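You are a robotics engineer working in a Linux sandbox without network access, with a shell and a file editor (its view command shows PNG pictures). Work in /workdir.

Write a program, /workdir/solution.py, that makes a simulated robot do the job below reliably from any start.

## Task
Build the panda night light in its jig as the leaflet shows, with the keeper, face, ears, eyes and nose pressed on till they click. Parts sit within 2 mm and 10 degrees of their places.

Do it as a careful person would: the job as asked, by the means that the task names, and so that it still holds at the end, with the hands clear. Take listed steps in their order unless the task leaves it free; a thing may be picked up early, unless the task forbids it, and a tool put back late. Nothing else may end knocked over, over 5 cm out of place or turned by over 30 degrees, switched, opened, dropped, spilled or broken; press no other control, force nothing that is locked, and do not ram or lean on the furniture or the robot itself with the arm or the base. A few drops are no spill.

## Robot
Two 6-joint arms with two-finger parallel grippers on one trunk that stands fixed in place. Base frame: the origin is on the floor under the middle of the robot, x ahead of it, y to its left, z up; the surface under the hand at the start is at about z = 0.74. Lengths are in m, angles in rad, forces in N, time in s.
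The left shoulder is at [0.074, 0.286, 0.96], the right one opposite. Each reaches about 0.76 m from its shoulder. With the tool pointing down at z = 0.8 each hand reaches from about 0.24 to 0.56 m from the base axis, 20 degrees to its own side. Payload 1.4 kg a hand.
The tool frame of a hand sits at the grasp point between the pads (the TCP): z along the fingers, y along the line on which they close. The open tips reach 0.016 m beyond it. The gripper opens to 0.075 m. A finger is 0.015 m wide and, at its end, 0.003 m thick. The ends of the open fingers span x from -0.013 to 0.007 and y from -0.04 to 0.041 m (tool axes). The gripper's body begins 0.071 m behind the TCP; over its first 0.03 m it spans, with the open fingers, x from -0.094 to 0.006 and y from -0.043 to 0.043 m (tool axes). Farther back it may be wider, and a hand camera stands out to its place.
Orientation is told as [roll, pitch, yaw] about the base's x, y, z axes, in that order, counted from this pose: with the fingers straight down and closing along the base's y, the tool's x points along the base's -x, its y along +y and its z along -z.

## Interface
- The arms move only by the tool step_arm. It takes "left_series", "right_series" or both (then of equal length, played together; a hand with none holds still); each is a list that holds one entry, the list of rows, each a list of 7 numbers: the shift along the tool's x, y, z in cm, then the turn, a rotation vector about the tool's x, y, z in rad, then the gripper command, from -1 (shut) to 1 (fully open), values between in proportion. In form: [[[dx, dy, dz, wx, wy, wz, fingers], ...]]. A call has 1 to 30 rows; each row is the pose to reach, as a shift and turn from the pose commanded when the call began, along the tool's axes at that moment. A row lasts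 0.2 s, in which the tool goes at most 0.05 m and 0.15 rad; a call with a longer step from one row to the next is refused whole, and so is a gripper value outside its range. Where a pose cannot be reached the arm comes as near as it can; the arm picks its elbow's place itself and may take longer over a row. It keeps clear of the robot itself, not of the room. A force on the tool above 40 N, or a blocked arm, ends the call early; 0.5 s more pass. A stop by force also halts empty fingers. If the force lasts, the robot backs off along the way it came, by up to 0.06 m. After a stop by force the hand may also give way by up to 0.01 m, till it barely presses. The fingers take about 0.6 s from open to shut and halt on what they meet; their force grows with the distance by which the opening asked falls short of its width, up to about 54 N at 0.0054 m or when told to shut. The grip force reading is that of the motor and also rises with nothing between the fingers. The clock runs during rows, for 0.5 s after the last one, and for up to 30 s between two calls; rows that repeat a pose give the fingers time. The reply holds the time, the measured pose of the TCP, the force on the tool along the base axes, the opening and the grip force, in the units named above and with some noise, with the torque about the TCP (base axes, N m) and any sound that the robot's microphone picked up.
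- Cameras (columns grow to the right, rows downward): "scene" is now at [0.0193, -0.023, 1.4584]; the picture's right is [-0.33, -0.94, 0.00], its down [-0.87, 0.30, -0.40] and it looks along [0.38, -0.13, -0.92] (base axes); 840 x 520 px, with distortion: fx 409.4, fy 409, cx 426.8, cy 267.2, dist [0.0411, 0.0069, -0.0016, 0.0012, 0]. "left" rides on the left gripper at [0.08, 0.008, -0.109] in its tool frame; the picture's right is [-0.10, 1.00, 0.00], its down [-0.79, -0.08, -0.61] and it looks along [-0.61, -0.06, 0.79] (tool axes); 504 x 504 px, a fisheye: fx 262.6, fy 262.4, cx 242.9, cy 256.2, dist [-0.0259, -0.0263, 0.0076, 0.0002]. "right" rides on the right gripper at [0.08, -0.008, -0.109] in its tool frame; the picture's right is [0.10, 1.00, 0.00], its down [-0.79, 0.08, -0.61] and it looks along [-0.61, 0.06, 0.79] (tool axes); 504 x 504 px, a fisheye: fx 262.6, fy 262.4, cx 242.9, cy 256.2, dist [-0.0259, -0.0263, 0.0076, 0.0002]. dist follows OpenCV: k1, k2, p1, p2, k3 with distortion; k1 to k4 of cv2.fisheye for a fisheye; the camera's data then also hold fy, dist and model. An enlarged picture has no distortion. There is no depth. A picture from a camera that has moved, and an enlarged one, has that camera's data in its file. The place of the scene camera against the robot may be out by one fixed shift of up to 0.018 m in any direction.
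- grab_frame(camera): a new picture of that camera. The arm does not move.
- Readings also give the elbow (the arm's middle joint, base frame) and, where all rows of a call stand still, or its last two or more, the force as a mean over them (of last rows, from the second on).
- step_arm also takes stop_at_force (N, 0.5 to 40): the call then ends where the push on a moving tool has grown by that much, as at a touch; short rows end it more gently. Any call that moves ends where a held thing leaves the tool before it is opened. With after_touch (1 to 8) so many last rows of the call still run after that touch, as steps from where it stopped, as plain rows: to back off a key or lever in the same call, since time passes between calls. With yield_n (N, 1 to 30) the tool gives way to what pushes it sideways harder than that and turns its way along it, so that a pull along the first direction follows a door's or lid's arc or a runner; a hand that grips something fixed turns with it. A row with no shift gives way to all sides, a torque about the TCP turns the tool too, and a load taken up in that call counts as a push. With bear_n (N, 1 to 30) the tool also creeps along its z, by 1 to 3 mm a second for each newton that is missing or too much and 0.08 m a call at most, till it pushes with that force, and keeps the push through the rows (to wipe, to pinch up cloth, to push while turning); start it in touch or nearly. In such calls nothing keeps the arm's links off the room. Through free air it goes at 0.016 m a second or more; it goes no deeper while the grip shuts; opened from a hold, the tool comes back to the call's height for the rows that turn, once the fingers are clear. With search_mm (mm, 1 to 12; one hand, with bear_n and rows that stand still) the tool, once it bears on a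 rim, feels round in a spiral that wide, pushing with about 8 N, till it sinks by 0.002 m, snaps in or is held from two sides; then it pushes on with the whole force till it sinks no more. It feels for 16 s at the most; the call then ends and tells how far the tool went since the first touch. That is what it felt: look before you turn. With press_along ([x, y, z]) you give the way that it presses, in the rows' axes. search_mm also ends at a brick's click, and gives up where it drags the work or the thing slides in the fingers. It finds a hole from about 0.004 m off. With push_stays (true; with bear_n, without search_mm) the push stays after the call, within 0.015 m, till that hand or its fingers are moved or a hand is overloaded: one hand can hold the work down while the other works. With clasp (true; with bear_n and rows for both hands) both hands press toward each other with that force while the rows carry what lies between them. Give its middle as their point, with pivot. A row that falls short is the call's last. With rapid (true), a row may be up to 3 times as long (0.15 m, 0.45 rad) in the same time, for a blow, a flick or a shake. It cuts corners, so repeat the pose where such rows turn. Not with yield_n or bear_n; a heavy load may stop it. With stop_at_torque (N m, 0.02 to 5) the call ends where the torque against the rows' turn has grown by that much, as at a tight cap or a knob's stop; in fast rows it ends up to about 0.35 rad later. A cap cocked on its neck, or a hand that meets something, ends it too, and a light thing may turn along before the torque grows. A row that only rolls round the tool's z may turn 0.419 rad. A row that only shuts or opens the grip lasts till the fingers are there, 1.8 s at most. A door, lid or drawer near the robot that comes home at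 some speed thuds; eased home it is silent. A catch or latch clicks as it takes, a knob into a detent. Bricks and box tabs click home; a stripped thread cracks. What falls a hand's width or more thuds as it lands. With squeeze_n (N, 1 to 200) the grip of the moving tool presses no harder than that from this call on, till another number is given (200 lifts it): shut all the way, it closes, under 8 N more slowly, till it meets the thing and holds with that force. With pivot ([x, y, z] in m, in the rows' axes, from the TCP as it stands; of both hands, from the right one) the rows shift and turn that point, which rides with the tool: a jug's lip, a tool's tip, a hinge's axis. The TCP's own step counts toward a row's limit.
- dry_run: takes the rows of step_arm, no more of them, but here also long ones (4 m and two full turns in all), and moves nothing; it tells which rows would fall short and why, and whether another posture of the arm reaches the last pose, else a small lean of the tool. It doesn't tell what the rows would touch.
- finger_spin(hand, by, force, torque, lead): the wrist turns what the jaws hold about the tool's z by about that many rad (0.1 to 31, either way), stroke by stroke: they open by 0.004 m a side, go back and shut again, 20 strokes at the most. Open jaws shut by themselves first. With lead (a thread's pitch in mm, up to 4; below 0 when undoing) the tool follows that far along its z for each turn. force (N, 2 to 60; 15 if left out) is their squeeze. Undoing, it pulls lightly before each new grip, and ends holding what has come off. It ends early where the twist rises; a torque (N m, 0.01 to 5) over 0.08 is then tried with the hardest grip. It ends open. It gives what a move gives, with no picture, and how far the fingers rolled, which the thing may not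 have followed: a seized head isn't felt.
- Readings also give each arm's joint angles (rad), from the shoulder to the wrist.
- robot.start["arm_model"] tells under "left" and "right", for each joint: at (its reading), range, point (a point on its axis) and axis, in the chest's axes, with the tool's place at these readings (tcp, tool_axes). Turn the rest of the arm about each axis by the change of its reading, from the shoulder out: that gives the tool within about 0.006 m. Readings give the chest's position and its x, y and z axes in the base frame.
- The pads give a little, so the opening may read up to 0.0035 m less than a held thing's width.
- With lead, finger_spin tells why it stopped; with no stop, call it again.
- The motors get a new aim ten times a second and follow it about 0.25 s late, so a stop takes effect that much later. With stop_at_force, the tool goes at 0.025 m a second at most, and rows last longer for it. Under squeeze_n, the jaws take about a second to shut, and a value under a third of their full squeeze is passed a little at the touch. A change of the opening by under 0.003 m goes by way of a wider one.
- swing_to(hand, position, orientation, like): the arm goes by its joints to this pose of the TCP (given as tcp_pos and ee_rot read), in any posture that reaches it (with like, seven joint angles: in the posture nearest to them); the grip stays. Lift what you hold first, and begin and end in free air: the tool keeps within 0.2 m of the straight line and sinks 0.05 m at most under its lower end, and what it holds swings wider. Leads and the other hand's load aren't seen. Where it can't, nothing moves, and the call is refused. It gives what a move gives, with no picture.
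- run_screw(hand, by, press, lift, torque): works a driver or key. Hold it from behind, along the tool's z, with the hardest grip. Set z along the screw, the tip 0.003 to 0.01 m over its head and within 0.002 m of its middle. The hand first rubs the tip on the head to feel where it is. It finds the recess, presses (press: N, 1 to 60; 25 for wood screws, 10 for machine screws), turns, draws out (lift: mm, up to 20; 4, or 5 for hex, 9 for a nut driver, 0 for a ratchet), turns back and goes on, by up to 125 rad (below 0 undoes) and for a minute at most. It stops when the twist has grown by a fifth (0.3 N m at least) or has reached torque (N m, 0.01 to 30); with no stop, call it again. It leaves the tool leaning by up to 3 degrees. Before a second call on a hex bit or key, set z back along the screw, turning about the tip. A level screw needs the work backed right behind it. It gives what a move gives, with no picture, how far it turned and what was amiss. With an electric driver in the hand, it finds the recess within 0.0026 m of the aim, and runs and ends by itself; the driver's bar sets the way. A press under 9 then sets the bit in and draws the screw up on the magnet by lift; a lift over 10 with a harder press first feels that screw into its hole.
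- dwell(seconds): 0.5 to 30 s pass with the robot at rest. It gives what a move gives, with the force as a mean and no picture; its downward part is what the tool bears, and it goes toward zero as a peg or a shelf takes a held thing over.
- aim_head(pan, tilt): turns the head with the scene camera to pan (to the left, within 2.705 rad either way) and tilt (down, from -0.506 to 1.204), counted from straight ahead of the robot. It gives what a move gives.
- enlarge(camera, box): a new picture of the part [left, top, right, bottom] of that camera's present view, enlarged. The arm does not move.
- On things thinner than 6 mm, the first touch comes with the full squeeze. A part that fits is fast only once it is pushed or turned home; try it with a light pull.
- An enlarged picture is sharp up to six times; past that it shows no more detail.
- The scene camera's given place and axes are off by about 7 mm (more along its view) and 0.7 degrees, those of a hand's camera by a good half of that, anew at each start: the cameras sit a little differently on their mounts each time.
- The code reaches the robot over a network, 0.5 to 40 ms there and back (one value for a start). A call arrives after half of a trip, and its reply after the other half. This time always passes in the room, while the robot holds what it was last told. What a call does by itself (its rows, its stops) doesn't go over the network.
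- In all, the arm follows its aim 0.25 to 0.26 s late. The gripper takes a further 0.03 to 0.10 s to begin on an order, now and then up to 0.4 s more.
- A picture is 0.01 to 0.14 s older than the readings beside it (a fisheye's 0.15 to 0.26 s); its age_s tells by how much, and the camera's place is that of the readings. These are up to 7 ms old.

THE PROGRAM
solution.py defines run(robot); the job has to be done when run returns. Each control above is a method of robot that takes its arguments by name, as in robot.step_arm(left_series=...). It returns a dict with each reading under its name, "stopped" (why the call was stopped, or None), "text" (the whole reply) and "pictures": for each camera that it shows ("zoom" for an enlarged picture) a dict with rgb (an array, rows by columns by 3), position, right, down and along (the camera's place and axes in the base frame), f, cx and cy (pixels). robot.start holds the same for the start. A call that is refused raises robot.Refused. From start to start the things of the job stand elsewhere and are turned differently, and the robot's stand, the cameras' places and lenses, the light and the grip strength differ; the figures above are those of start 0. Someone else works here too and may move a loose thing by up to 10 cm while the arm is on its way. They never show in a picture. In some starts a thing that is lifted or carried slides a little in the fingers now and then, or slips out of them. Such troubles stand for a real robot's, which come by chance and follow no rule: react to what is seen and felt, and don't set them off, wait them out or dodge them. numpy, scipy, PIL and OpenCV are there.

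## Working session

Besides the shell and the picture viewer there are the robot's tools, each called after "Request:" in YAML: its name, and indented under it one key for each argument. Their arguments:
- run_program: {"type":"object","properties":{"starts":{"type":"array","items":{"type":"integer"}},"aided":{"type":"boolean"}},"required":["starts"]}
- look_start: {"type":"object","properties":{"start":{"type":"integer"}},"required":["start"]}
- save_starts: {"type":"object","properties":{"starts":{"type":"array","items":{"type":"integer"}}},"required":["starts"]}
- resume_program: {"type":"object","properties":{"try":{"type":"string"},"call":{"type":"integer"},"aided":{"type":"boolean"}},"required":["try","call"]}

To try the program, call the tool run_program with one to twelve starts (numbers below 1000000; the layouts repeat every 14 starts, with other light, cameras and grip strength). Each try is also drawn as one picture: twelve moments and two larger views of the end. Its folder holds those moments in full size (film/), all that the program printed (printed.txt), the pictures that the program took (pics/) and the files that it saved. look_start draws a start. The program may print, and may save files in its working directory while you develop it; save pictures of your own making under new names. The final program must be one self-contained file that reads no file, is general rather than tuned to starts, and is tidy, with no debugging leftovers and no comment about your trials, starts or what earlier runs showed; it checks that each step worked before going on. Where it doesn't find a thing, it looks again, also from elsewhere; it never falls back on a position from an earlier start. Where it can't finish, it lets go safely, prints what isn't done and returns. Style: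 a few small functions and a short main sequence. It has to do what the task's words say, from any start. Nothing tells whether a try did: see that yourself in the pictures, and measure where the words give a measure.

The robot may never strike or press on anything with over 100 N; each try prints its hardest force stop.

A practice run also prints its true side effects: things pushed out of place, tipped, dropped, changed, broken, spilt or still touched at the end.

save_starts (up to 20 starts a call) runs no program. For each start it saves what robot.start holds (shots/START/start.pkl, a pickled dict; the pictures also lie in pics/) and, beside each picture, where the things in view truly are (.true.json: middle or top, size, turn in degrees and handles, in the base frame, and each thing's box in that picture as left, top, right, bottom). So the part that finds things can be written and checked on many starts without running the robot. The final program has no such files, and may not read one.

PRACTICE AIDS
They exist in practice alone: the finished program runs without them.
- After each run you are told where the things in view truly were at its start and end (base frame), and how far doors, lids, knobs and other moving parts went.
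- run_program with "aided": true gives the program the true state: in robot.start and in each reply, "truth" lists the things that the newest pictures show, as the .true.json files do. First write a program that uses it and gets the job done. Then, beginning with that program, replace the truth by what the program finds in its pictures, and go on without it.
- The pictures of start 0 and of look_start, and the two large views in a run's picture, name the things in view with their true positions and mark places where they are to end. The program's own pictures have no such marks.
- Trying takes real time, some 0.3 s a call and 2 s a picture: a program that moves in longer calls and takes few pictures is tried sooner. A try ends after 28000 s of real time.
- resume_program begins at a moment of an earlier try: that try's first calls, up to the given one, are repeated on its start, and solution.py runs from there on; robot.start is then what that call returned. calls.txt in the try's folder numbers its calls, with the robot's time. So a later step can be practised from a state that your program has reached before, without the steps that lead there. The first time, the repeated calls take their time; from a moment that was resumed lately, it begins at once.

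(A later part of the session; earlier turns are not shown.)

```bash
cd /workdir && cat src/e_bench.py src/f_plan.py
```

```text
# ---------------------------------------------------------------- the bench

# Upright prisms in the jig's frame (mm): middle x and y, half sizes, corner radius, top, turn.
TABLE, MAT = -32, -20
FITTINGS = [(-35, 0, 100, 220, 8, MAT, 0), (0, 0, 42, 52, 0, 0, 0), (0, 0, 28, 36, 26, 2.8, 0),
            (0, 0, 42.4, 17, 0, 2.8, 0), (10, 115, 11.4, 31.5, 0, -1.4, 0), (-70, 130, 22, 18, 0, -12, 0),
            (-57, -135, 12, 75, 0, -12, 0), (-112, -80, 14, 45, 0, -12, 0),
            *((36.4 * s, 0, 6, 17, 0, 6.2, 0) for s in BOTH), *((0, 44.35 * s, 15, 6, 0, 6.2, 0) for s in BOTH),
            *((33.3, 34.5 * s, 8, 8, 8, 14.4, 0) for s in BOTH), *((0, 22 * s, 4, 4, 4, 15.5, 0) for s in BOTH),
            *((0, 22 * s, 2, 2, 2, 21, 0) for s in BOTH), *((25.5 * s, 0, 2, 3, 0, 19, 0) for s in BOTH),
            *((0, 33.5 * s, 3, 2, 0, 19, 0) for s in BOTH),
            *((x, y, 1.5, 4.5, 1.5, 14.5, np.arctan2(y / 36.7 ** 2, x / 28.6 ** 2))
              for x, y, _ in oval(28.6, 36.7, 0, power=2.36, n=24) / MM)]
NEIGHBOURS = [(0, 650, 135, 400, 0, -18, 0), (0, 670, 135, 400, 0, 62, 0),
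              (-20, -675, 130, 400, 0, -10, 0), (-20, -730, 130, 400, 0, 20, 0)]


def beside(prism, points):
    """How far points lie outside a prism's ground plan."""
    x, y, a, b, r, _, yaw = prism
    p = (points[..., 0] - x + 1j * (points[..., 1] - y)) * np.exp(-1j * yaw)
    u, v = abs(p.real) - a + r, abs(p.imag) - b + r
    return np.hypot(np.maximum(u, 0), np.maximum(v, 0)) + np.minimum(np.maximum(u, v), 0) - r


def brush(size):
    return cv2.getStructuringElement(cv2.MORPH_ELLIPSE, (size, size))


def hand_balls():
    """Balls that fill the hand (mm): middle, radius, and which finger carries each."""
    balls = []
    for z in (14.8, 12.5, 9.5, 6, 1, -5, -12, -21, -32, -44, -56):
        front, back, thick = (np.interp(-z, [-f[0] for f in FINGER], [f[i] for f in FINGER]) for i in (1, 2, 3))
        for x, r in ((front - thick / 2, thick / 2), ((front + back) / 2, thick / 2.5), (back + 1, thick / 4)):
            balls += [(x, r * s, z, r + 0.03 * (15 - z), s) for s in BOTH]
    balls += [(x, y, -79, 19, 0) for x in (-81, -55, -30, -7) for y in (-30, 0, 30)]
    balls += [(-44, 0, -112, 42, 0), (-44, 0, -145, 45, 0), (-44, 0, -205, 92, 0), (86, 0, -118, 29, 0),
              (50, 0, -115, 18, 0), (20, 0, -112, 18, 0)]
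    return np.array(balls)


BALLS = hand_balls()


def hand_at(T, gap):
    return carry(T, BALLS[:, :3] * MM + np.multiply.outer(np.multiply.outer(gap, BALLS[:, 4]), Y) / 2)


class Bench:
    """What stands where: the jig with its board, the leaflet, the robot's own plate and the parts."""

    def __init__(self, jig, leaflet):
        self.jig, self.leaflet, self.built, self.loose = jig, leaflet, [], []
        L = inv(jig) @ leaflet
        yaw = rotvec(L[:3, :3])[2]
        self.backdrop = [(*carry(L, X * (0.1 + h * 0.58))[:2] / MM, 100, 210, 0, TABLE + h / MM + 20, yaw)
                         for h in np.arange(0, 0.26, 0.02)]
        self.place_plate(np.zeros(3))

    def place_plate(self, shift):
        x, y, top = carry(inv(self.jig), np.array([0.06, 0, 0.87]) + shift) / MM
        self.plate = (x, y, 100, 440, 0, top, -rotvec(self.jig[:3, :3])[2])

    def prism(self, kind, T):
        corners = carry(inv(self.jig) @ T, kind.shape.corners) / MM
        (x, y), (a, b), yaw = cv2.minAreaRect(np.float32(corners[:, :2]))
        boxy = kind in (BLADES, KEEPERS)
        return x, y, a / 2, b / 2, 0 if boxy else min(a, b) * 0.45, corners[:, 2].max(), yaw * DEG

    def solid(self):
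        return FITTINGS + [self.prism(kind, T) for kind, T in self.built]

    def ground(self, points):
        """The height of what lies under points."""
        local = carry(inv(self.jig), np.reshape(points, (-1, 3))) / MM
        tops = [np.where(beside(p, local) < 0, p[5], TABLE) for p in self.solid()]
        return self.jig[2, 3] + np.max(tops, 0) * MM

    def dropped(self, shape, T):
        """The pose lowered or raised till the shape touches the ground."""
        points = carry(T, shape.points[::5])
        return pose(Z * (self.ground(points) - points[:, 2]).max()) @ T

    def clearance(self, points, radii, skip=None, most=20):
        """How far (mm) each set of balls stays from everything but the loose part at `skip`."""
        points = carry(inv(self.jig), points.reshape(-1, 3)).reshape(points.shape) / MM
        room = np.minimum(points[..., 2] - TABLE - radii, most)
        radii, low = np.broadcast_to(radii, room.shape), points[..., 2] - radii
        loose = self.loose
        if skip is not None:
            loose = [p for p in loose if beside(p, carry(inv(self.jig), skip) / MM) > 3]
        for prism in self.solid() + NEIGHBOURS + self.backdrop + loose + [self.plate]:
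            reach = np.hypot(*prism[2:4]) + most
            near = (low < prism[5] + most) & (abs(points[..., 1] - prism[1]) < reach + radii)
            out, up = beside(prism, points[near]), points[near][:, 2] - prism[5]
            apart = np.where((out > 0) & (up > 0), np.hypot(out, up), np.maximum(out, up))
            room[near] = np.minimum(room[near], apart - radii[near])
        return room.min(-1)

    def covers(self):
        return [(JIG, self.jig), (LEAFLET, self.leaflet)] + [(kind.shape, T) for kind, T in self.built]

    def blobs(self, view):
        """Patches of the parts' paints on and round the board, as (paint, place, area in mm2)."""
        xs, ys = np.arange(-190, 190.), np.arange(-380, 340.)
        points = carry(self.jig, grid(xs, ys, [MAT + 5]) * MM)
        u = view.pixels(points).reshape(len(xs), len(ys), 2)
        inside = ((u > 0) & (u < view.image.shape[1::-1])).all(-1)
        plan, found = sample(cv2.GaussianBlur(view.image, (0, 0), 0.7), u), []
        covers = self.covers()[1:]
        for paint, crack, thin in (("black", 5, 7), ("pink", 1, 3), ("orange", 3, 7), ("gold", 5, 3), ("green", 7, 9)):
            mask = cv2.morphologyEx(np.uint8(painted(plan, paint) & inside), cv2.MORPH_CLOSE, brush(crack))
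            for contour in cv2.findContours(mask, cv2.RETR_LIST, cv2.CHAIN_APPROX_NONE)[0]:
                if cv2.contourArea(contour) < 300:
                    cv2.drawContours(mask, [cv2.convexHull(contour)], 0, 1, -1)
            mask = cv2.morphologyEx(mask, cv2.MORPH_OPEN, brush(thin))
            _, _, stats, middles = cv2.connectedComponentsWithStats(mask)
            for area, (j, i) in zip(stats[1:, 4], middles[1:]):
                point = carry(self.jig, np.array([xs[0] + i, ys[0] + j, MAT + 5]) * MM)
                if 8 < area < (3000 if paint == "green" else 900) and view.shows(point[None], covers)[0]:
                    found.append((paint, point, area))
        return found

    def identify(self, view, kind, point, across):
        """The best pose of a part that lies near a point, and how well it matches."""
        shape, covers, tries = kind.shape, self.covers(), []
        blur = max(shape.radius / 12, 1.5 / view.scale(pose(point)))
        ray = (point - view.camera[:3, 3]) / (point - view.camera[:3, 3])[2]
        shifts = grid(span(across, blur * 0.9), span(across, blur * 0.9), [0])
        for R in kind.lies():
            T = pose(point - carry(R, shape.middle)) @ R
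            T = pose(ray * (self.dropped(shape, T) - T)[2, 3]) @ T
            tries.append(view.sweep(shape, T, shifts, blur))
        fits = [self.refine(view, kind, T, covers) for _, T in sorted(tries, key=lambda t: -t[0])[:10]]
        return max(fits, key=lambda f: f[0])

    def refine(self, view, kind, T, covers):
        """Fits a part that rests on the ground: how well it matches, and its pose."""
        T = view.fit(kind.shape, T, spread(5, 7, 12, 12), covers=covers, reaches=(3, 2, 1.4, 1, 0.7))[1]
        rest = self.dropped(kind.shape, T)
        ray = T[:3, 3] - view.camera[:3, 3]
        height = (rest - T)[2, 3]
        prior = pose(ray / ray[2] * height) @ T if abs(height) < 4 * MM else T
        share, T = view.fit(kind.shape, T, spread(3, 1.5, 6, 6), prior, covers, reaches=(0.7, 0.5, 0.35, 0.25))
        seen = view.edges(kind.shape, T, covers)[3].sum() / view.scale(T) / (2 * np.pi * kind.shape.radius)
        tint = min(1, view.tint(kind, T, covers) / 0.6)
        return share * tint * min(seen, 1.5) ** 0.3 - 0.1 * (abs(height) > 4 * MM), T


# ---------------------------------------------------------------- planning

def way_in(T):
    """The way a hand comes down on a part: as steeply as its fingers' plane allows."""
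    closing = T[..., :3, 1]
    return unit(closing * closing[..., 2:] - Z)


def pose_costs(bench, arm, poses, gaps, target, skip=None, wish=3):
    """How ill each pose of the hand suits: limits of the arm, things in the way, lean, and a blocked view."""
    T, gaps = poses.reshape(-1, 4, 4), np.broadcast_to(gaps, poses.shape[:-2]).ravel()
    lean = np.arccos(np.clip(-T[:, 2, 2], -1, 1))
    costs, i = np.full(len(T), np.inf), np.flatnonzero((lean < 60 * DEG) & (abs(T[:, 2, 1]) < 0.6))
    if len(i):
        room = np.minimum(arm.joints(T[i])[1], arm.joints(pose(-way_in(T[i]) * 30 * MM) @ T[i])[1])
        i, room = i[room > 0.03], room[room > 0.03]
    if len(i):
        clear = bench.clearance(hand_at(T[i], gaps[i]), BALLS[:, 3], skip, wish)
        sight = unit(carry(T[i], arm.mount[:3, 3]) - target)[:, None] * np.geomspace(0.012, 0.13, 12)[:, None]
        blocked = bench.clearance(target + sight, 0, skip, 1) < 0
        cost = ((np.maximum(0.25 - room, 0) / 0.1) ** 2 + (2.5 - 2.5 * clear / wish) ** 2 + (lean[i] / 0.5) ** 2
                + 5 * blocked)
        costs[i] = np.where(clear > -wish / 4, cost, np.inf)
    return costs.reshape(poses.shape[:-2])


def vantage(bench, arms, point, away, seen=()):
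    """An arm and a pose of its hand to see a point slantwise, from a side it was not yet seen from."""
    yaw, pitch, roll = grid(span(179, 15), np.arange(-15, 46, 7.5), (-20, 0, 20)).T * DEG
    T = pose(point) @ turn(Z, yaw) @ turn(-Y, pitch) @ turn(X, roll) @ pose(R=DOWN) @ pose((-0.008, 0, -away))
    sight = unit(carry(T, arms[0].mount[:3, 3]) - point)
    taste = ((np.arccos(sight[:, 2]) - 48 * DEG) / (12 * DEG)) ** 2
    for eye in seen:
        taste += 12 * np.exp(-(norm(sight - unit(eye - point), axis=1) / 0.55) ** 2)
    costs = np.array([pose_costs(bench, arm, T, 0.075, point, point, wish=14) + taste for arm in arms])
    if np.isinf(costs.min()):
        raise Trouble("no pose to look from")
    a, i = np.unravel_index(costs.argmin(), costs.shape)
    return arms[a], T[i]


def hold_costs(bench, arm, kind, poses, usable, play, skip):
    """For each of a part's grasps, the best hand pose among poses of the part, and its cost."""
    hands = poses[:, None] @ kind.grasps[usable]
    middle = carry(poses, kind.shape.middle + Z * 2 * MM).mean(0)
    costs = pose_costs(bench, arm, hands, kind.widths[usable] + play, middle, skip)
    return costs.min(0), hands[costs.argmin(0), np.arange(len(usable))], poses[costs.argmin(0)]


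def free_places(bench, kind, skip):
    """A few places on the mat with the most room round them."""
    points = carry(bench.jig, grid(np.arange(-105, 40, 10), span(190, 10), [MAT]) * MM)
    local = carry(inv(bench.jig), points) / MM
    others = [p for p in bench.loose if beside(p, carry(inv(bench.jig), skip) / MM) > 3]
    room = np.min([beside(p, local) - (p[5] - MAT) / 3 for p in FITTINGS[1:] + others + [bench.plate]], 0)
    places = []
    for _ in range(3):
        if room.max() > kind.shape.radius / MM:
            places.append(points[room.argmax()])
            room[norm(points - places[-1], axis=1) < 0.06] = 0
    return places


def plan_move(bench, arms, kind, T, seat, near=None):
    """How to take a part: (arm, hand pose, width, where it goes). That is its seat if one grasp serves both
    ends, else a free place where it lies more nearly upright."""
    skip, options = carry(T, kind.shape.middle), []
    lowest = (hand_at(kind.grasps, kind.widths)[..., 2] - BALLS[:, 3] * MM).min(1)
    picks = {}
    for arm in arms:
        every = np.arange(len(kind.grasps))
        costs, hands, _ = hold_costs(bench, arm, kind, T @ kind.spins, every, 5 * MM, skip)
        if near is not None:
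            costs = costs + norm(hands[:, :3, :3] - near[:3, :3], axis=(1, 2)) ** 2 * 3
        picks[arm] = costs + 8 * (1 - kind.holds) ** 2, hands

    def consider(arm, ends, fit, extra):
        costs, hands = picks[arm]
        usable = np.flatnonzero(np.isfinite(costs) & fit)
        if len(usable):
            there, _, end = hold_costs(bench, arm, kind, ends, usable, 3 * MM, skip)
            k = (costs[usable] + there).argmin()
            i = usable[k]
            options.append((costs[i] + there[k] + extra, arm, hands[i], kind.widths[i], end[k], extra == 0))

    for arm in arms:
        consider(arm, seat @ kind.spins, lowest > kind.foot + 0.7 * MM, 0)
    if min([o[0] for o in options], default=np.inf) > 9:
        tilt = np.arccos(np.clip(T[2, 2], -1, 1))
        halves = kind.spins[::max(1, len(kind.spins) // 2)]
        for place in free_places(bench, kind, skip):
            for rest in kind.rests:
                gain = tilt - np.arccos(np.clip(rest[2, 2], -1, 1))
                level = pose(place - carry(rest, kind.shape.middle) * [1, 1, 0]) @ rest
                level = pose(-place) @ bench.dropped(kind.shape, level)
                ends = pose(place) @ turn(Z, span(179, 20) * DEG)[:, None] @ level @ halves
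                for arm in arms if gain > -10 * DEG else ():
                    consider(arm, ends.reshape(-1, 4, 4), True, 4 + 6 * (tilt - gain) + 25 * (gain < 15 * DEG))
    if np.isinf(min([o[0] for o in options], default=np.inf)):
        raise Trouble(f"no way to take the {kind.name}")
    return min(options, key=lambda o: o[0])


def route(bench, arm, q, load=0):
    """Waypoints to joint angles that keep the hand, and what it holds, clear of things."""
    ends, best = (arm.tool(arm.aim), arm.tool(q)), (-np.inf, [])
    for lift in (0, 0.015, 0.03, 0.05, 0.08, 0.12, 0.17):
        top = max(T[2, 3] for T in ends)
        raised = [arm.joints(pose(Z * min(lift + top - T[2, 3], 2 * lift)) @ T)[0] for T in ends]
        T = np.array([arm.tool(p) for p in np.linspace(*raised, 25)])
        balls = np.concatenate([hand_at(T, arm.opening), carry(T, Z * 0.014)[:, None]], 1)
        clear = bench.clearance(balls, np.r_[BALLS[:, 3], load / MM], most=13)
        margin = (clear - np.minimum(13, 5 + 200 * np.minimum(*(norm(T[:, :3, 3] - E[:3, 3], axis=1)
                                                                 for E in ends)))).min()
        best = max(best, (margin, raised + [q]), key=lambda b: b[0])
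        if margin >= 0:
            break
    return best[1]
```

```bash
cd /workdir && cat src/g_job.py src/x_run.py src/z_dev.py src/y_main.py build.sh dv.py mont.py
```

```text
# ---------------------------------------------------------------- looking round

def lifted(T, height):
    return pose(-way_in(T) * height) @ T


class Job:
    def __init__(self, robot):
        self.robot, self.arms = robot, [Arm(robot, side) for side in ("left", "right")]
        for arm in self.arms:
            arm.swing(self.home(arm))
        self.find_bench()
        self.survey()
        for arm in self.arms:
            self.calibrate(arm)

    def home(self, arm):
        return arm.chain.inverse(pose((0.2, 0.4 if arm.side == "left" else -0.4, 1.02), DOWN))[0]

    def travel(self, arm, q, load=0):
        """Moves an arm clear of things, once the other one is out of its way."""
        for other in self.arms:
            if other is not arm and norm(other.aim - self.home(other)) > 0.01:
                self.follow(other, self.home(other))
        self.follow(arm, q, load)

    def follow(self, arm, q, load=0):
        points = [arm.aim] + route(self.bench, arm, q, load)
        arm.play([row for a, b in zip(points, points[1:]) for row in arm.ramp(a, b, 0.02 if load else 0.035) + [b]])

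    def scene(self, point, radius):
        picture = enlarge(self.robot, "scene", self.lens, carry(inv(self.eye), point), radius)
        return View(picture, self.eye)

    def find_bench(self):
        """Finds the jig and the leaflet; from here on, the jig sets the frame in which all is placed."""
        for pan in (0, 0.3, -0.3):
            self.robot.aim_head(pan=pan, tilt=0.98)
            self.lens = self.robot.grab_frame(camera="scene")["pictures"]["scene"]
            self.eye = camera_pose(self.lens)
            whole, shifts = View(self.lens, self.eye), grid(span(0.22, 0.004), span(0.28, 0.004), [0])
            T = max((whole.sweep(JIG, pose((0.44, 0, 0.772)) @ turn(Z, a * DEG), shifts, 4 * MM)
                     for a in span(24, 12)), key=lambda s: s[0])[1]
            view = self.scene(T[:3, 3], 0.08)
            T = view.sweep(JIG, T, view.around(T, 10 * MM, 24 * MM, MM), 2 * MM)[1]
            share, T = view.fit(JIG, T, spread(10, 15, 1, 6), reaches=(3, 3, 2, 2, 1.4, 1, 0.7, 0.5, 0.5))
            if share > 0.5:
                break
        else:
            raise Trouble("the jig is not to be seen")
        jig = pose(T[:3, 3]) @ turn(Z, rotvec(T[:3, :3])[2])
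        self.eye = whole.camera = jig @ inv(T) @ self.eye
        shifts = grid(span(0.08, 0.004), span(0.1, 0.005), [0])
        leaflet = max((whole.sweep(LEAFLET, jig @ spot(150, 0, TABLE) @ turn(Z, a * DEG), shifts, 6 * MM)
                       for a in span(12, 2)), key=lambda s: s[0])[1]
        self.bench = Bench(jig, leaflet)
        say('jig', share, mm(diff(T, np.eye(4))))

    def calibrate(self, arm):
        """Finds the fingertips in the hand's camera, then learns the arm's errors from views of the jig."""
        jig, seen, good = self.bench.jig, [], 0
        for k in range(8):
            T = vantage(self.bench, [arm], carry(jig, Z * 0.01), 0.085 if good < 2 else 0.06, seen)[1]
            self.travel(arm, arm.joints(T)[0])
            if not good:
                self.find_fingers(arm)
            view, wide = arm.look(jig[:3, 3], 0.07 if good else 0.095), 1 if good > 1 else 2.5
            seen.append(view.camera[:3, 3])
            T = max((view.sweep(JIG, jig @ turn(Z, a * DEG), view.around(jig, 14 * MM * wide, 10 * MM * wide, 1.5 * MM),
                                2.5 * MM) for a in span(2 * wide, 4)), key=lambda s: s[0])[1]
            share, T = view.fit(JIG, T, spread(20, 20, 5, 5), reaches=(4, 3, 3, 2, 2, 1.4, 1, 0.7, 0.5, 0.35, 0.25))
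            say('cal', arm.side, round(share, 2), mm(diff(T, jig)))
            if share > 0.5:
                arm.learn(T, jig)
                good += 1
            if good == 5:
                break
        else:
            raise Trouble(f"the {arm.side} hand's camera does not find the jig")
        q = arm.chain.inverse(pose((0.22, 0, 0.85), DOWN))[0]
        self.bench.place_plate(diff(arm.tool(q), arm.chain.forward(q)[0])[:3])
        say(arm.error * 1e3, self.bench.plate)

    def find_fingers(self, arm):
        view = View(arm.look(carry(arm.tool(), Z * 0.008), 0.058).picture, arm.mount)
        tips, T = fingers(arm.gap, FINGER[:5]), np.eye(4)
        T = view.sweep(tips, T, view.around(T, 11 * MM, 12 * MM, 0.6 * MM), 0.8 * MM)[1]
        share, T = view.fit(tips, T, spread(5, 5, 0.01, 0.01), reaches=(1, 0.7, 0.5, 0.35, 0.25))
        say('fingers', share, T[:3, 3] / MM); show('fingers', view, [(tips, T)])
        if share > 0.5:
            arm.mount = pose(-T[:3, 3]) @ arm.mount

    def survey(self):
        """Clears the view and lists the loose parts that the head's camera sees."""
        for arm in self.arms:
            if norm(arm.aim - self.home(arm)) > 0.01:
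                self.follow(arm, self.home(arm))
        bench, self.blobs = self.bench, []
        bench.loose = []
        view = self.scene(carry(bench.jig, np.array([-10, -20, MAT]) * MM), 0.21)
        self.add_blobs(view)

    def add_blobs(self, view):
        bench = self.bench
        for paint, point, area in sorted(bench.blobs(view), key=lambda b: b[2]):
            local = carry(inv(bench.jig), point) / MM
            if any(beside(p, local) < 0 for p in bench.loose):
                continue
            if paint == "pink" and area < 60:
                if FACES in [kind for kind, _ in bench.built]:
                    continue
                match, T = bench.identify(view, FACES, point, 0.032)
                say('face?', local, match)
                if match > 0.4:
                    self.blobs.append(("white", carry(T, FACE.middle), FACES.area))
                    bench.loose.append(bench.prism(FACES, T))
            elif area > 25:
                top = (bench.ground(point)[0] - bench.jig[2, 3]) / MM + {"gold": 9, "green": 12}.get(paint, 17)
                ray = point - view.camera[:3, 3]
                point = point + ray / ray[2] * (top - 6 - local[2]) * MM
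                r = np.sqrt(area / np.pi)
                self.blobs.append((paint, point, area))
                bench.loose.append((*carry(inv(bench.jig), point)[:2] / MM, r, r, r, top, 0))

    def inspect(self, kind, point):
        """The pose of a part of this kind near a point, or None if there is none."""
        bench, seen, best = self.bench, [], (0, None)
        for _ in range(2):
            arm, T = vantage(bench, self.arms, point, 0.04 + kind.shape.radius * 0.6, seen)
            arm.opening = 0.075
            self.travel(arm, arm.joints(T)[0])
            view = arm.look(point, kind.shape.radius + 0.022)
            seen.append(view.camera[:3, 3])
            rivals = [EARS, EYES] if kind.paint == "black" else [kind]
            fits = {k: bench.identify(view, k, point, 0.014) for k in rivals}
            winner = max(fits, key=lambda k: fits[k][0])
            match, T = fits[winner]
            say('inspect', arm.side, winner.name, round(match, 2), mm(diff(inv(bench.jig) @ T, np.eye(4)))); show('inspect', view, [(winner.shape, T)])
            if match > 0.55:
                return T if winner is kind else None
            if winner is kind:
                best = max(best, (match, T), key=lambda b: b[0])
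        return best[1] if best[0] > 0.4 else None

    def find(self, kind):
        self.survey()
        blobs = [b for b in self.blobs if b[0] == kind.paint]
        for _, point, _ in sorted(blobs, key=lambda b: abs(np.log(b[2] / kind.area)) + 4 * norm(b[1] - self.bench.jig[:3, 3])):
            T = self.inspect(kind, point)
            if T is not None:
                return T
        raise Trouble(f"the {kind.name} is not to be found")

    # ------------------------------------------------------------ handling

    def pick(self, arm, kind, T, hand, width):
        """Takes a part; returns its pose in the hand."""
        bench, middle = self.bench, carry(T, kind.shape.middle)
        gaps = np.minimum(width + np.array([16, 12, 9, 7, 5]) * MM, 0.075)
        clear = bench.clearance(hand_at(np.array([hand] * 5), gaps), BALLS[:, 3], middle)
        arm.opening = gaps[np.argmax(np.minimum(clear, (gaps - width) / 2 / MM))]
        above = carry(T, kind.shape.corners)[:, 2].max() - carry(hand, Z * 0.016)[2] + 7 * MM
        arm.prepare(hand, 0.02)
        self.travel(arm, arm.joints(lifted(hand, above + 0.02))[0])
        arm.hover(lifted(hand, above), MM)
        view = arm.look(middle, kind.shape.radius + 0.016)
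        near = view.sweep(kind.shape, T, view.around(T, 7 * MM, 0, 0.7 * MM), MM, bench.covers())[1]
        match, now = bench.refine(view, kind, near, bench.covers())
        say('pick', round(match, 2), mm(diff(now, T)), arm.opening); show('pick', view, [(kind.shape, now)])
        if match < 0.35 or norm(diff(now, T)[3:]) > 12 * DEG:
            raise Trouble(f"the {kind.name} is not where it was")
        grasp = inv(T) @ hand
        hand = now @ grasp
        for _ in range(3):
            left = arm.descend(hand, free=False)
            say('  down', mm(left))
            if norm(left[:3]) < 1.5 * MM:
                break
            arm.rise()
            arm.hover(lifted(hand, above), 0.5 * MM)
        held = inv(grasp)
        held[[0, 2], 3] = (inv(arm.tool()) @ now)[[0, 2], 3]
        arm.aim, aim = arm.aim, arm.q
        arm.opening = 0
        arm.play([aim] * 5, squeeze_n=25)
        say('  gap', arm.gap, width, arm.reply[arm.side + '_gripper_force'])
        arm.prepare(hand, 0.028)
        arm.rise()
        if not -4.5 * MM < arm.gap - width < 2 * MM:
            raise Trouble(f"the {kind.name} is not between the fingers")
        return held

    def in_hand(self, arm, kind, view, held):
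        """Where the part sits in the hand now."""
        view = View(view.picture, arm.mount, [(fingers(arm.gap + MM, FINGER), np.eye(4))])
        give = np.array([1.2 * MM, 0.5 * MM, 1.2 * MM, 0.7 * DEG, 2 * DEG, 0.7 * DEG])
        T = view.sweep(kind.shape, held, view.around(held, 3 * MM, 0, 0.3 * MM), 0.6 * MM)[1]
        share, T = view.fit(kind.shape, T, give, held, reaches=(1, 0.7, 0.5, 0.35, 0.25, 0.2))
        say('  held', round(share, 2), mm(diff(T, held)))
        return T

    def jig_seen(self, view, covers):
        """The jig's frame as this picture shows it, going by what the next part is to go into."""
        bench = self.bench
        faces = [T for kind, T in bench.built if kind is FACES]
        covers = covers + [(kind.shape, T) for kind, T in bench.built]
        T = view.sweep(JIG, bench.jig, view.around(bench.jig, 6 * MM, 0, 0.7 * MM), 1.2 * MM, covers)[1]
        share, T = view.fit(JIG, T, spread(3, 3, 1, 1), covers=covers)
        return share, T

    def seat(self, arm, kind, held, end):
        bench = self.bench
        place, goal = inv(bench.jig) @ end, end
        arm.prepare(end @ inv(held), 0.02)
        raised = lambda height: pose(Z * height) @ goal @ inv(held)
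        self.travel(arm, arm.joints(raised(kind.entry + 0.025))[0], kind.shape.radius + 4 * MM)

        def look(tag):
            view = arm.look(carry(bench.jig, place[:3, 3] * 0.6 + Z * 0.008), 0.05)
            new = self.in_hand(arm, kind, view, held)
            share, jig = self.jig_seen(view, [(kind.shape, arm.tool() @ new)])
            say(tag, round(share, 2), mm(diff(jig, bench.jig)), 'part', mm(diff(arm.tool() @ new, jig @ place)), arm.reply[arm.side + '_contact_force'])
            show(tag, view, [(kind.shape, arm.tool() @ new), (JIG, jig, [(kind.shape, arm.tool() @ new)])])
            return new, jig @ place

        for attempt in range(4):
            for k in range(2):
                arm.hover(raised(kind.entry + 0.005), 0.6 * MM)
                held, goal = look('hover')
                arm.rise()
            left = arm.descend(raised(kind.entry - 0.003), free=False)
            say('  enter', mm(left))
            look('enter')
            q = arm.joints(raised(-0.002))[0]
            arm.play(arm.ramp(arm.aim, q + arm.lead(), 0.004) + [q + arm.lead()])
            arm.press(5)
            left = diff(raised(0), arm.tool())
            say('  in', mm(left))
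            look('in')
            if left[2] > -4 * MM:
                break
            arm.rise()
        else:
            raise Trouble(f"the {kind.name} does not go in")
        clicks = arm.clicks
        for force in (10, 15, 20, 26, 32) if kind.push > 5 else ():
            arm.press(force)
            say('  press', force, mm(diff(raised(0), arm.tool())), arm.reply[arm.side + '_contact_force'])
            if arm.clicks > clicks:
                break
        look('pressed')
        self.release(arm)
        bench.built.append((kind, end))

    def release(self, arm):
        arm.play([arm.q] * 2)
        arm.grip(min(arm.gap + 5 * MM, 0.075))
        arm.rise()

    def set_down(self, arm, kind, held, end):
        hand = end @ inv(held)
        arm.prepare(hand, 0.02)
        self.travel(arm, arm.joints(lifted(hand, 0.027))[0], kind.shape.radius + 4 * MM)
        arm.hover(lifted(hand, 0.007), MM)
        arm.descend(lifted(hand, -0.001), free=False)
        self.release(arm)

    def install(self, kind, place):
        T = None
        for _ in range(8):
            try:
                T = self.find(kind) if T is None else T
                cost, arm, hand, width, end, final = plan_move(self.bench, self.arms, kind, T, self.bench.jig @ place)
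                say('PLAN', kind.name, round(cost, 1), arm.side, final, 'lean', np.arccos(-hand[2, 2]) / DEG, np.arccos(-(end @ inv(T) @ hand)[2, 2]) / DEG, 'grip', (inv(hand) @ T)[:3, 3] / MM, arm.reply['time'])
                held = self.pick(arm, kind, T, hand, width)
                if final:
                    return self.seat(arm, kind, held, end)
                self.set_down(arm, kind, held, end)
                T = self.inspect(kind, carry(end, kind.shape.middle))
            except Trouble as trouble:
                say('TROUBLE', trouble)
                raise
        raise Trouble(f"the {kind.name} is not in")


import sys, os
def run(robot):
    out = sys.stdout; sys.stdout = open('log.txt', 'w')
    try:
        job = Job(robot)
        for k, (kind, place) in enumerate(STEPS[:NSTEP]):
            job.install(kind, place)
    except Exception:
        traceback.print_exc(file=sys.stdout); print(traceback.format_exc()[-300:], file=out)
NSTEP = 10
import pickle, time, traceback
np.set_printoptions(precision=2, suppress=True, linewidth=200)
LOG = []
def slim(r): return {a: b for a, b in r.items() if a not in ("pictures", "truth", "arm_model")}
def mm(d): return np.r_[d[:3] / MM, d[3:] / DEG]
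def draw(v, items, z=2, gain=1):
    im = cv2.resize(np.clip(v.image[..., ::-1] * float(gain), 0, 255).astype(np.uint8), None, fx=z, fy=z, interpolation=cv2.INTER_CUBIC)
    for k, it in enumerate(items):
        for p in v.edges(*it)[1]: cv2.circle(im, tuple(int(x) for x in ((p + .5) * z - .5) * 16), 16, [(0, 0, 255), (0, 255, 0), (255, 0, 255), (255, 255, 0)][k % 4], -1, cv2.LINE_AA, 4)
    return im

def say(*a): print(*a, flush=True)
def TRACE(arm):
    r = arm.reply
    for line in r['text'].split('\n'):
        if not line.startswith(('time', 'left_', 'right_', 'chest', 'head', 'truth')) and line.strip() and r['time'] > 0: say('   text', r['time'], line[:150])
SHOT = [0]
def show(tag, v, items):
    SHOT[0] += 1; name = f'v{SHOT[0]:03d}_{tag}'
    im = draw(v, items, 1.5, 1.2); cv2.putText(im, name, (4, 22), 0, .8, (0, 255, 255), 2); cv2.imwrite(name + '.jpg', im)
    pickle.dump((v.picture, v.camera, [it[1] for it in items]), open(name + '.pkl', 'wb'))
def run(robot):
    job = Job(robot)
    for kind, place in STEPS:
        job.install(kind, place)
#!/bin/bash
# build.sh [extra files]: solution.py from the library and the given dev files
cd /workdir; cat src/[a-w]_*.py "$@" > solution.py; python3 -c "import ast;ast.parse(open('solution.py').read())"
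import os; os.environ["OMP_NUM_THREADS"]=os.environ["OPENBLAS_NUM_THREADS"]="1"
import glob, json, sys
for f in sorted(glob.glob('/workdir/src/[a-w]_*.py'))+['/workdir/src/z_dev.py']: exec(compile(open(f).read(), f, 'exec'))
from mont import mont
from plot import plot
def load(f):
    d=json.load(open(f[:-4]+'.json')); d['rgb']=cv2.imread(f)[...,::-1].copy(); return d
def ortho(v,T,xr,yr,res,grid=0.02,gain=1):
    xs=np.arange(xr[1],xr[0],-res); ys=np.arange(yr[1],yr[0],-res)
    P=np.stack([*np.meshgrid(xs,ys,indexing='ij'),np.zeros((len(xs),len(ys)))],-1)
    im=np.clip(sample(v.image,v.pixels(carry(T,P.reshape(-1,3))).reshape(len(xs),len(ys),2))[...,::-1]*gain,0,255).astype(np.uint8).copy()
    if grid:
        o=im.copy()
        for x in np.arange(np.ceil(xr[0]/grid),xr[1]/grid)*grid:
            r=int(round((xr[1]-x)/res)); cv2.line(o,(0,r),(9999,r),(255,255,0),1); cv2.putText(im,f'{x*1e3:.0f}',(2,r-2),0,.4,(0,255,255),1)
        for y in np.arange(np.ceil(yr[0]/grid),yr[1]/grid)*grid:
            r=int(round((yr[1]-y)/res)); cv2.line(o,(r,0),(r,9999),(255,255,0),1); cv2.putText(im,f'{y*1e3:.0f}',(r+2,12),0,.4,(0,255,255),1)
        im=cv2.addWeighted(im,.75,o,.25,0)
    return im
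import sys,cv2,numpy as np
def mont(files,out,cols=2,w=None):
    ims=[cv2.imread(f) if isinstance(f,str) else f for f in files]
    if w: ims=[cv2.resize(i,(w,int(i.shape[0]*w/i.shape[1])),interpolation=cv2.INTER_AREA if w<i.shape[1] else cv2.INTER_CUBIC) for i in ims]
    H=max(i.shape[0] for i in ims);W=max(i.shape[1] for i in ims)
    rows=(len(ims)+cols-1)//cols
    o=np.zeros((rows*H,cols*W,3),np.uint8)
    for k,i in enumerate(ims):
        o[k//cols*H:k//cols*H+i.shape[0],k%cols*W:k%cols*W+i.shape[1]]=i
        if isinstance(files[k],str): cv2.putText(o,files[k].split('/')[-1][:-4],(k%cols*W+3,k//cols*H+14),0,0.45,(0,255,255),1)
    cv2.imwrite(out,o)
if __name__=='__main__':
    mont(sys.argv[4:],sys.argv[1],int(sys.argv[2]),int(sys.argv[3]))
```

View /workdir/start0/pics/000_scene.png

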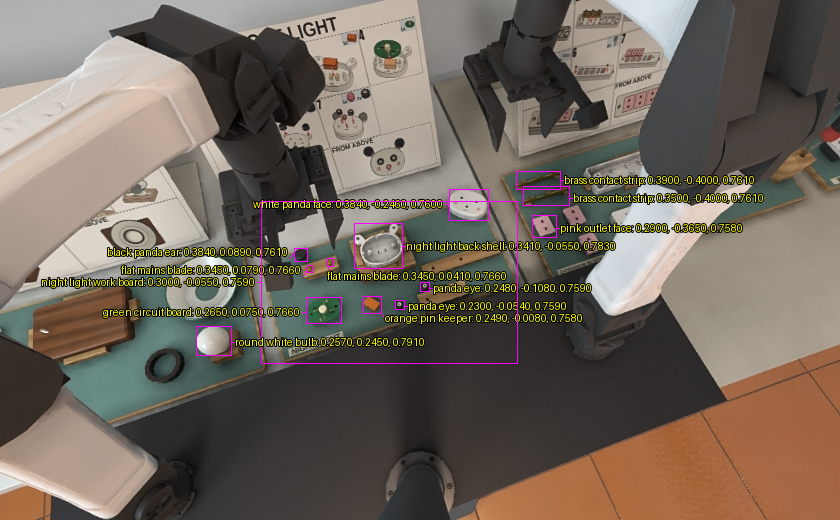

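```bash
cd /workdir && sed -i 's/^NSTEP = .*/NSTEP = 3/' src/x_run.py && ./build.sh src/z_dev.py src/x_run.py
```

```text
(no output)
```

Request:
run_program:
  starts: [5,8,9]
  aided: true

```text
start 5: the program ran to its end; ended at 164 s after 45 calls; force stops 0; side effects: none; picture: runs/015_start5/film.png
truly, at the start (base frame, m): green circuit board middle [0.365, 0.075, 0.766], turned -90.0 degrees; flat mains blade middle [0.445, 0.041, 0.766], turned -90.0 degrees; orange pin keeper middle [0.287, 0.139, 0.746], turned 95.0 degrees; white panda face middle [0.451, -0.164, 0.76], turned -105.0 degrees; black panda ear middle [0.273, -0.201, 0.748], turned 39.0 degrees; black panda ear middle [0.391, 0.139, 0.761], turned -179.0 degrees; panda eye middle [0.372, 0.023, 0.759], turned 180.0 degrees; panda eye middle [0.32, -0.204, 0.759], turned 38.0 degrees; pink panda nose middle [0.308, -0.248, 0.759], turned -148.0 degrees; night light back shell middle [0.441, -0.055, 0.783], turned -90.0 degrees; night light work board middle [0.4, -0.055, 0.759], turned -90.0 degrees; round white bulb middle [0.357, 0.245, 0.791], turned -90.0 degrees; pink outlet face middle [0.39, -0.365, 0.758], turned -90.0 degrees; pink outlet face middle [0.327, -0.43, 0.758], turned -90.0 degrees; black shade ring middle [0.36, 0.345, 0.758], turned -90.0 degrees; enamel lamp shade middle [0.475, 0.265, 0.763], turned -90.0 degrees
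truly, at the end (base frame, m): green circuit board middle [0.365, 0.075, 0.766], turned -90.0 degrees; flat mains blade middle [0.445, 0.079, 0.766], turned -90.0 degrees; orange pin keeper middle [0.287, 0.139, 0.746], turned 95.0 degrees; white panda face middle [0.451, -0.164, 0.76], turned -105.0 degrees; black panda ear middle [0.273, -0.201, 0.748], turned 39.0 degrees; black panda ear middle [0.391, 0.139, 0.761], turned -179.0 degrees; panda eye middle [0.372, 0.023, 0.759], turned 180.0 degrees; panda eye middle [0.32, -0.204, 0.759], turned 38.0 degrees; pink panda nose middle [0.308, -0.248, 0.759], turned -148.0 degrees; pink outlet face middle [0.327, -0.43, 0.758], turned -90.0 degrees; round white bulb middle [0.357, 0.245, 0.791], turned -90.0 degrees; black shade ring middle [0.36, 0.345, 0.758], turned -90.0 degrees; pink outlet face middle [0.39, -0.43, 0.758], turned -90.0 degrees; pink outlet face middle [0.39, -0.365, 0.758], turned -90.0 degrees; shaded lamp work board middle [0.425, 0.46, 0.757], turned -90.0 degrees; upper block shell middle [0.343, -0.605, 0.759], turned -90.0 degrees
ench, self.arms, kind, T, self.bench.jig @ place)
                                         ~~~~~~~~~^^^^^^^^^^^^^^^^^^^^^^^^^^^^^^^^^^^^^^^^^^^^^^^^^^^^^^^^
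  File "solution.py", line 813, in plan_move
    raise Trouble(f"no way to take the {kind.name}")
<run_path>.Trouble: no way to take the blade

start 8: the program ran to its end; ended at 168 s after 50 calls; force stops 0; side effects: none; picture: runs/015_start8/film.png
truly, at the start (base frame, m): green circuit board middle [0.315, 0.075, 0.766], turned -90.0 degrees; flat mains blade middle [0.395, 0.079, 0.766], turned -90.0 degrees; flat mains blade middle [0.395, 0.041, 0.766], turned -90.0 degrees; orange pin keeper middle [0.471, 0.157, 0.746], turned 12.0 degrees; white panda face middle [0.292, -0.022, 0.76], turned -143.0 degrees; black panda ear middle [0.239, -0.272, 0.748], turned -32.0 degrees; black panda ear middle [0.417, -0.174, 0.761], turned -66.0 degrees; panda eye middle [0.368, -0.237, 0.759], turned -60.0 degrees; panda eye middle [0.463, -0.06, 0.747], turned -104.0 degrees; pink panda nose middle [0.416, 0.139, 0.759], turned -49.0 degrees; black shade ring middle [0.31, 0.345, 0.758], turned -90.0 degrees; night light back shell middle [0.391, -0.055, 0.783], turned -90.0 degrees; shaded lamp work board middle [0.375, 0.46, 0.757], turned -90.0 degrees; night light work board middle [0.35, -0.055, 0.759], turned -90.0 degrees; lamp plinth middle [0.425, 0.46, 0.769], turned -90.0 degrees; round white bulb middle [0.307, 0.245, 0.791], turned -90.0 degrees
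truly, at the end (base frame, m): green circuit board middle [0.315, 0.075, 0.766], turned -90.0 degrees; flat mains blade middle [0.395, 0.079, 0.766], turned -90.0 degrees; flat mains blade middle [0.395, 0.041, 0.766], turned -90.0 degrees; orange pin keeper middle [0.471, 0.157, 0.746], turned 12.0 degrees; white panda face middle [0.292, -0.022, 0.76], turned -143.0 degrees; black panda ear middle [0.239, -0.272, 0.748], turned -32.0 degrees; black panda ear middle [0.417, -0.174, 0.761], turned -66.0 degrees; panda eye middle [0.368, -0.237, 0.759], turned -60.0 degrees; panda eye middle [0.463, -0.06, 0.747], turned -104.0 degrees; pink panda nose middle [0.416, 0.139, 0.759], turned -49.0 degrees; brass contact strip middle [0.44, -0.4, 0.761], turned -90.0 degrees; brass contact strip middle [0.4, -0.4, 0.761], turned -90.0 degrees; pink outlet face middle [0.34, -0.365, 0.758], turned -90.0 degrees; pink outlet face middle [0.34, -0.43, 0.758], turned -90.0 degrees; pink outlet face middle [0.277, -0.43, 0.758], turned -90.0 degrees; lower block shell middle [0.4, -0.605, 0.765], turned -90.0 degrees
ench, self.arms, kind, T, self.bench.jig @ place)
                                         ~~~~~~~~~^^^^^^^^^^^^^^^^^^^^^^^^^^^^^^^^^^^^^^^^^^^^^^^^^^^^^^^^
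  File "solution.py", line 813, in plan_move
    raise Trouble(f"no way to take the {kind.name}")
<run_path>.Trouble: no way to take the blade

start 9: the program ran to its end; ended at 161 s after 50 calls; force stops 0; side effects: none; picture: runs/015_start9/film.png
truly, at the start (base frame, m): green circuit board middle [0.265, 0.125, 0.766], turned -90.0 degrees; flat mains blade middle [0.345, 0.129, 0.766], turned -90.0 degrees; flat mains blade middle [0.345, 0.091, 0.766], turned -90.0 degrees; orange pin keeper middle [0.391, 0.036, 0.758], turned 3.0 degrees; white panda face middle [0.214, -0.183, 0.76], turned 84.0 degrees; black panda ear middle [0.412, -0.088, 0.748], turned 127.0 degrees; black panda ear middle [0.338, -0.181, 0.761], turned -32.0 degrees; panda eye middle [0.364, -0.086, 0.759], turned 115.0 degrees; panda eye middle [0.205, 0.107, 0.759], turned 77.0 degrees; pink panda nose middle [0.282, -0.034, 0.759], turned 72.0 degrees; night light back shell middle [0.341, -0.005, 0.783], turned -90.0 degrees; night light work board middle [0.3, -0.005, 0.759], turned -90.0 degrees; round white bulb middle [0.257, 0.295, 0.791], turned -90.0 degrees; pink outlet face middle [0.29, -0.315, 0.758], turned -90.0 degrees; enamel lamp shade middle [0.375, 0.315, 0.763], turned -90.0 degrees; brass contact strip middle [0.35, -0.35, 0.761], turned -90.0 degrees
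truly, at the end (base frame, m): green circuit board middle [0.265, 0.125, 0.766], turned -90.0 degrees; orange pin keeper middle [0.391, 0.036, 0.758], turned 3.0 degrees; white panda face middle [0.214, -0.183, 0.76], turned 84.0 degrees; black panda ear middle [0.412, -0.088, 0.748], turned 127.0 degrees; black panda ear middle [0.338, -0.181, 0.761], turned -32.0 degrees; panda eye middle [0.364, -0.086, 0.759], turned 115.0 degrees; panda eye middle [0.205, 0.107, 0.759], turned 77.0 degrees; pink panda nose middle [0.282, -0.034, 0.759], turned 72.0 degrees; brass contact strip middle [0.35, -0.35, 0.761], turned -90.0 degrees; brass contact strip middle [0.39, -0.35, 0.761], turned -90.0 degrees; pink outlet face middle [0.29, -0.315, 0.758], turned -90.0 degrees; pink outlet face middle [0.29, -0.38, 0.758], turned -90.0 degrees; pink outlet face middle [0.227, -0.38, 0.758], turned -90.0 degrees; lower block shell middle [0.35, -0.555, 0.765], turned -90.0 degrees; round white bulb middle [0.257, 0.295, 0.791], turned -90.0 degrees; extension block work board middle [0.305, -0.555, 0.775], turned -90.0 degrees
ench, self.arms, kind, T, self.bench.jig @ place)
                                         ~~~~~~~~~^^^^^^^^^^^^^^^^^^^^^^^^^^^^^^^^^^^^^^^^^^^^^^^^^^^^^^^^
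  File "solution.py", line 813, in plan_move
    raise Trouble(f"no way to take the {kind.name}")
<run_path>.Trouble: no way to take the blade
```

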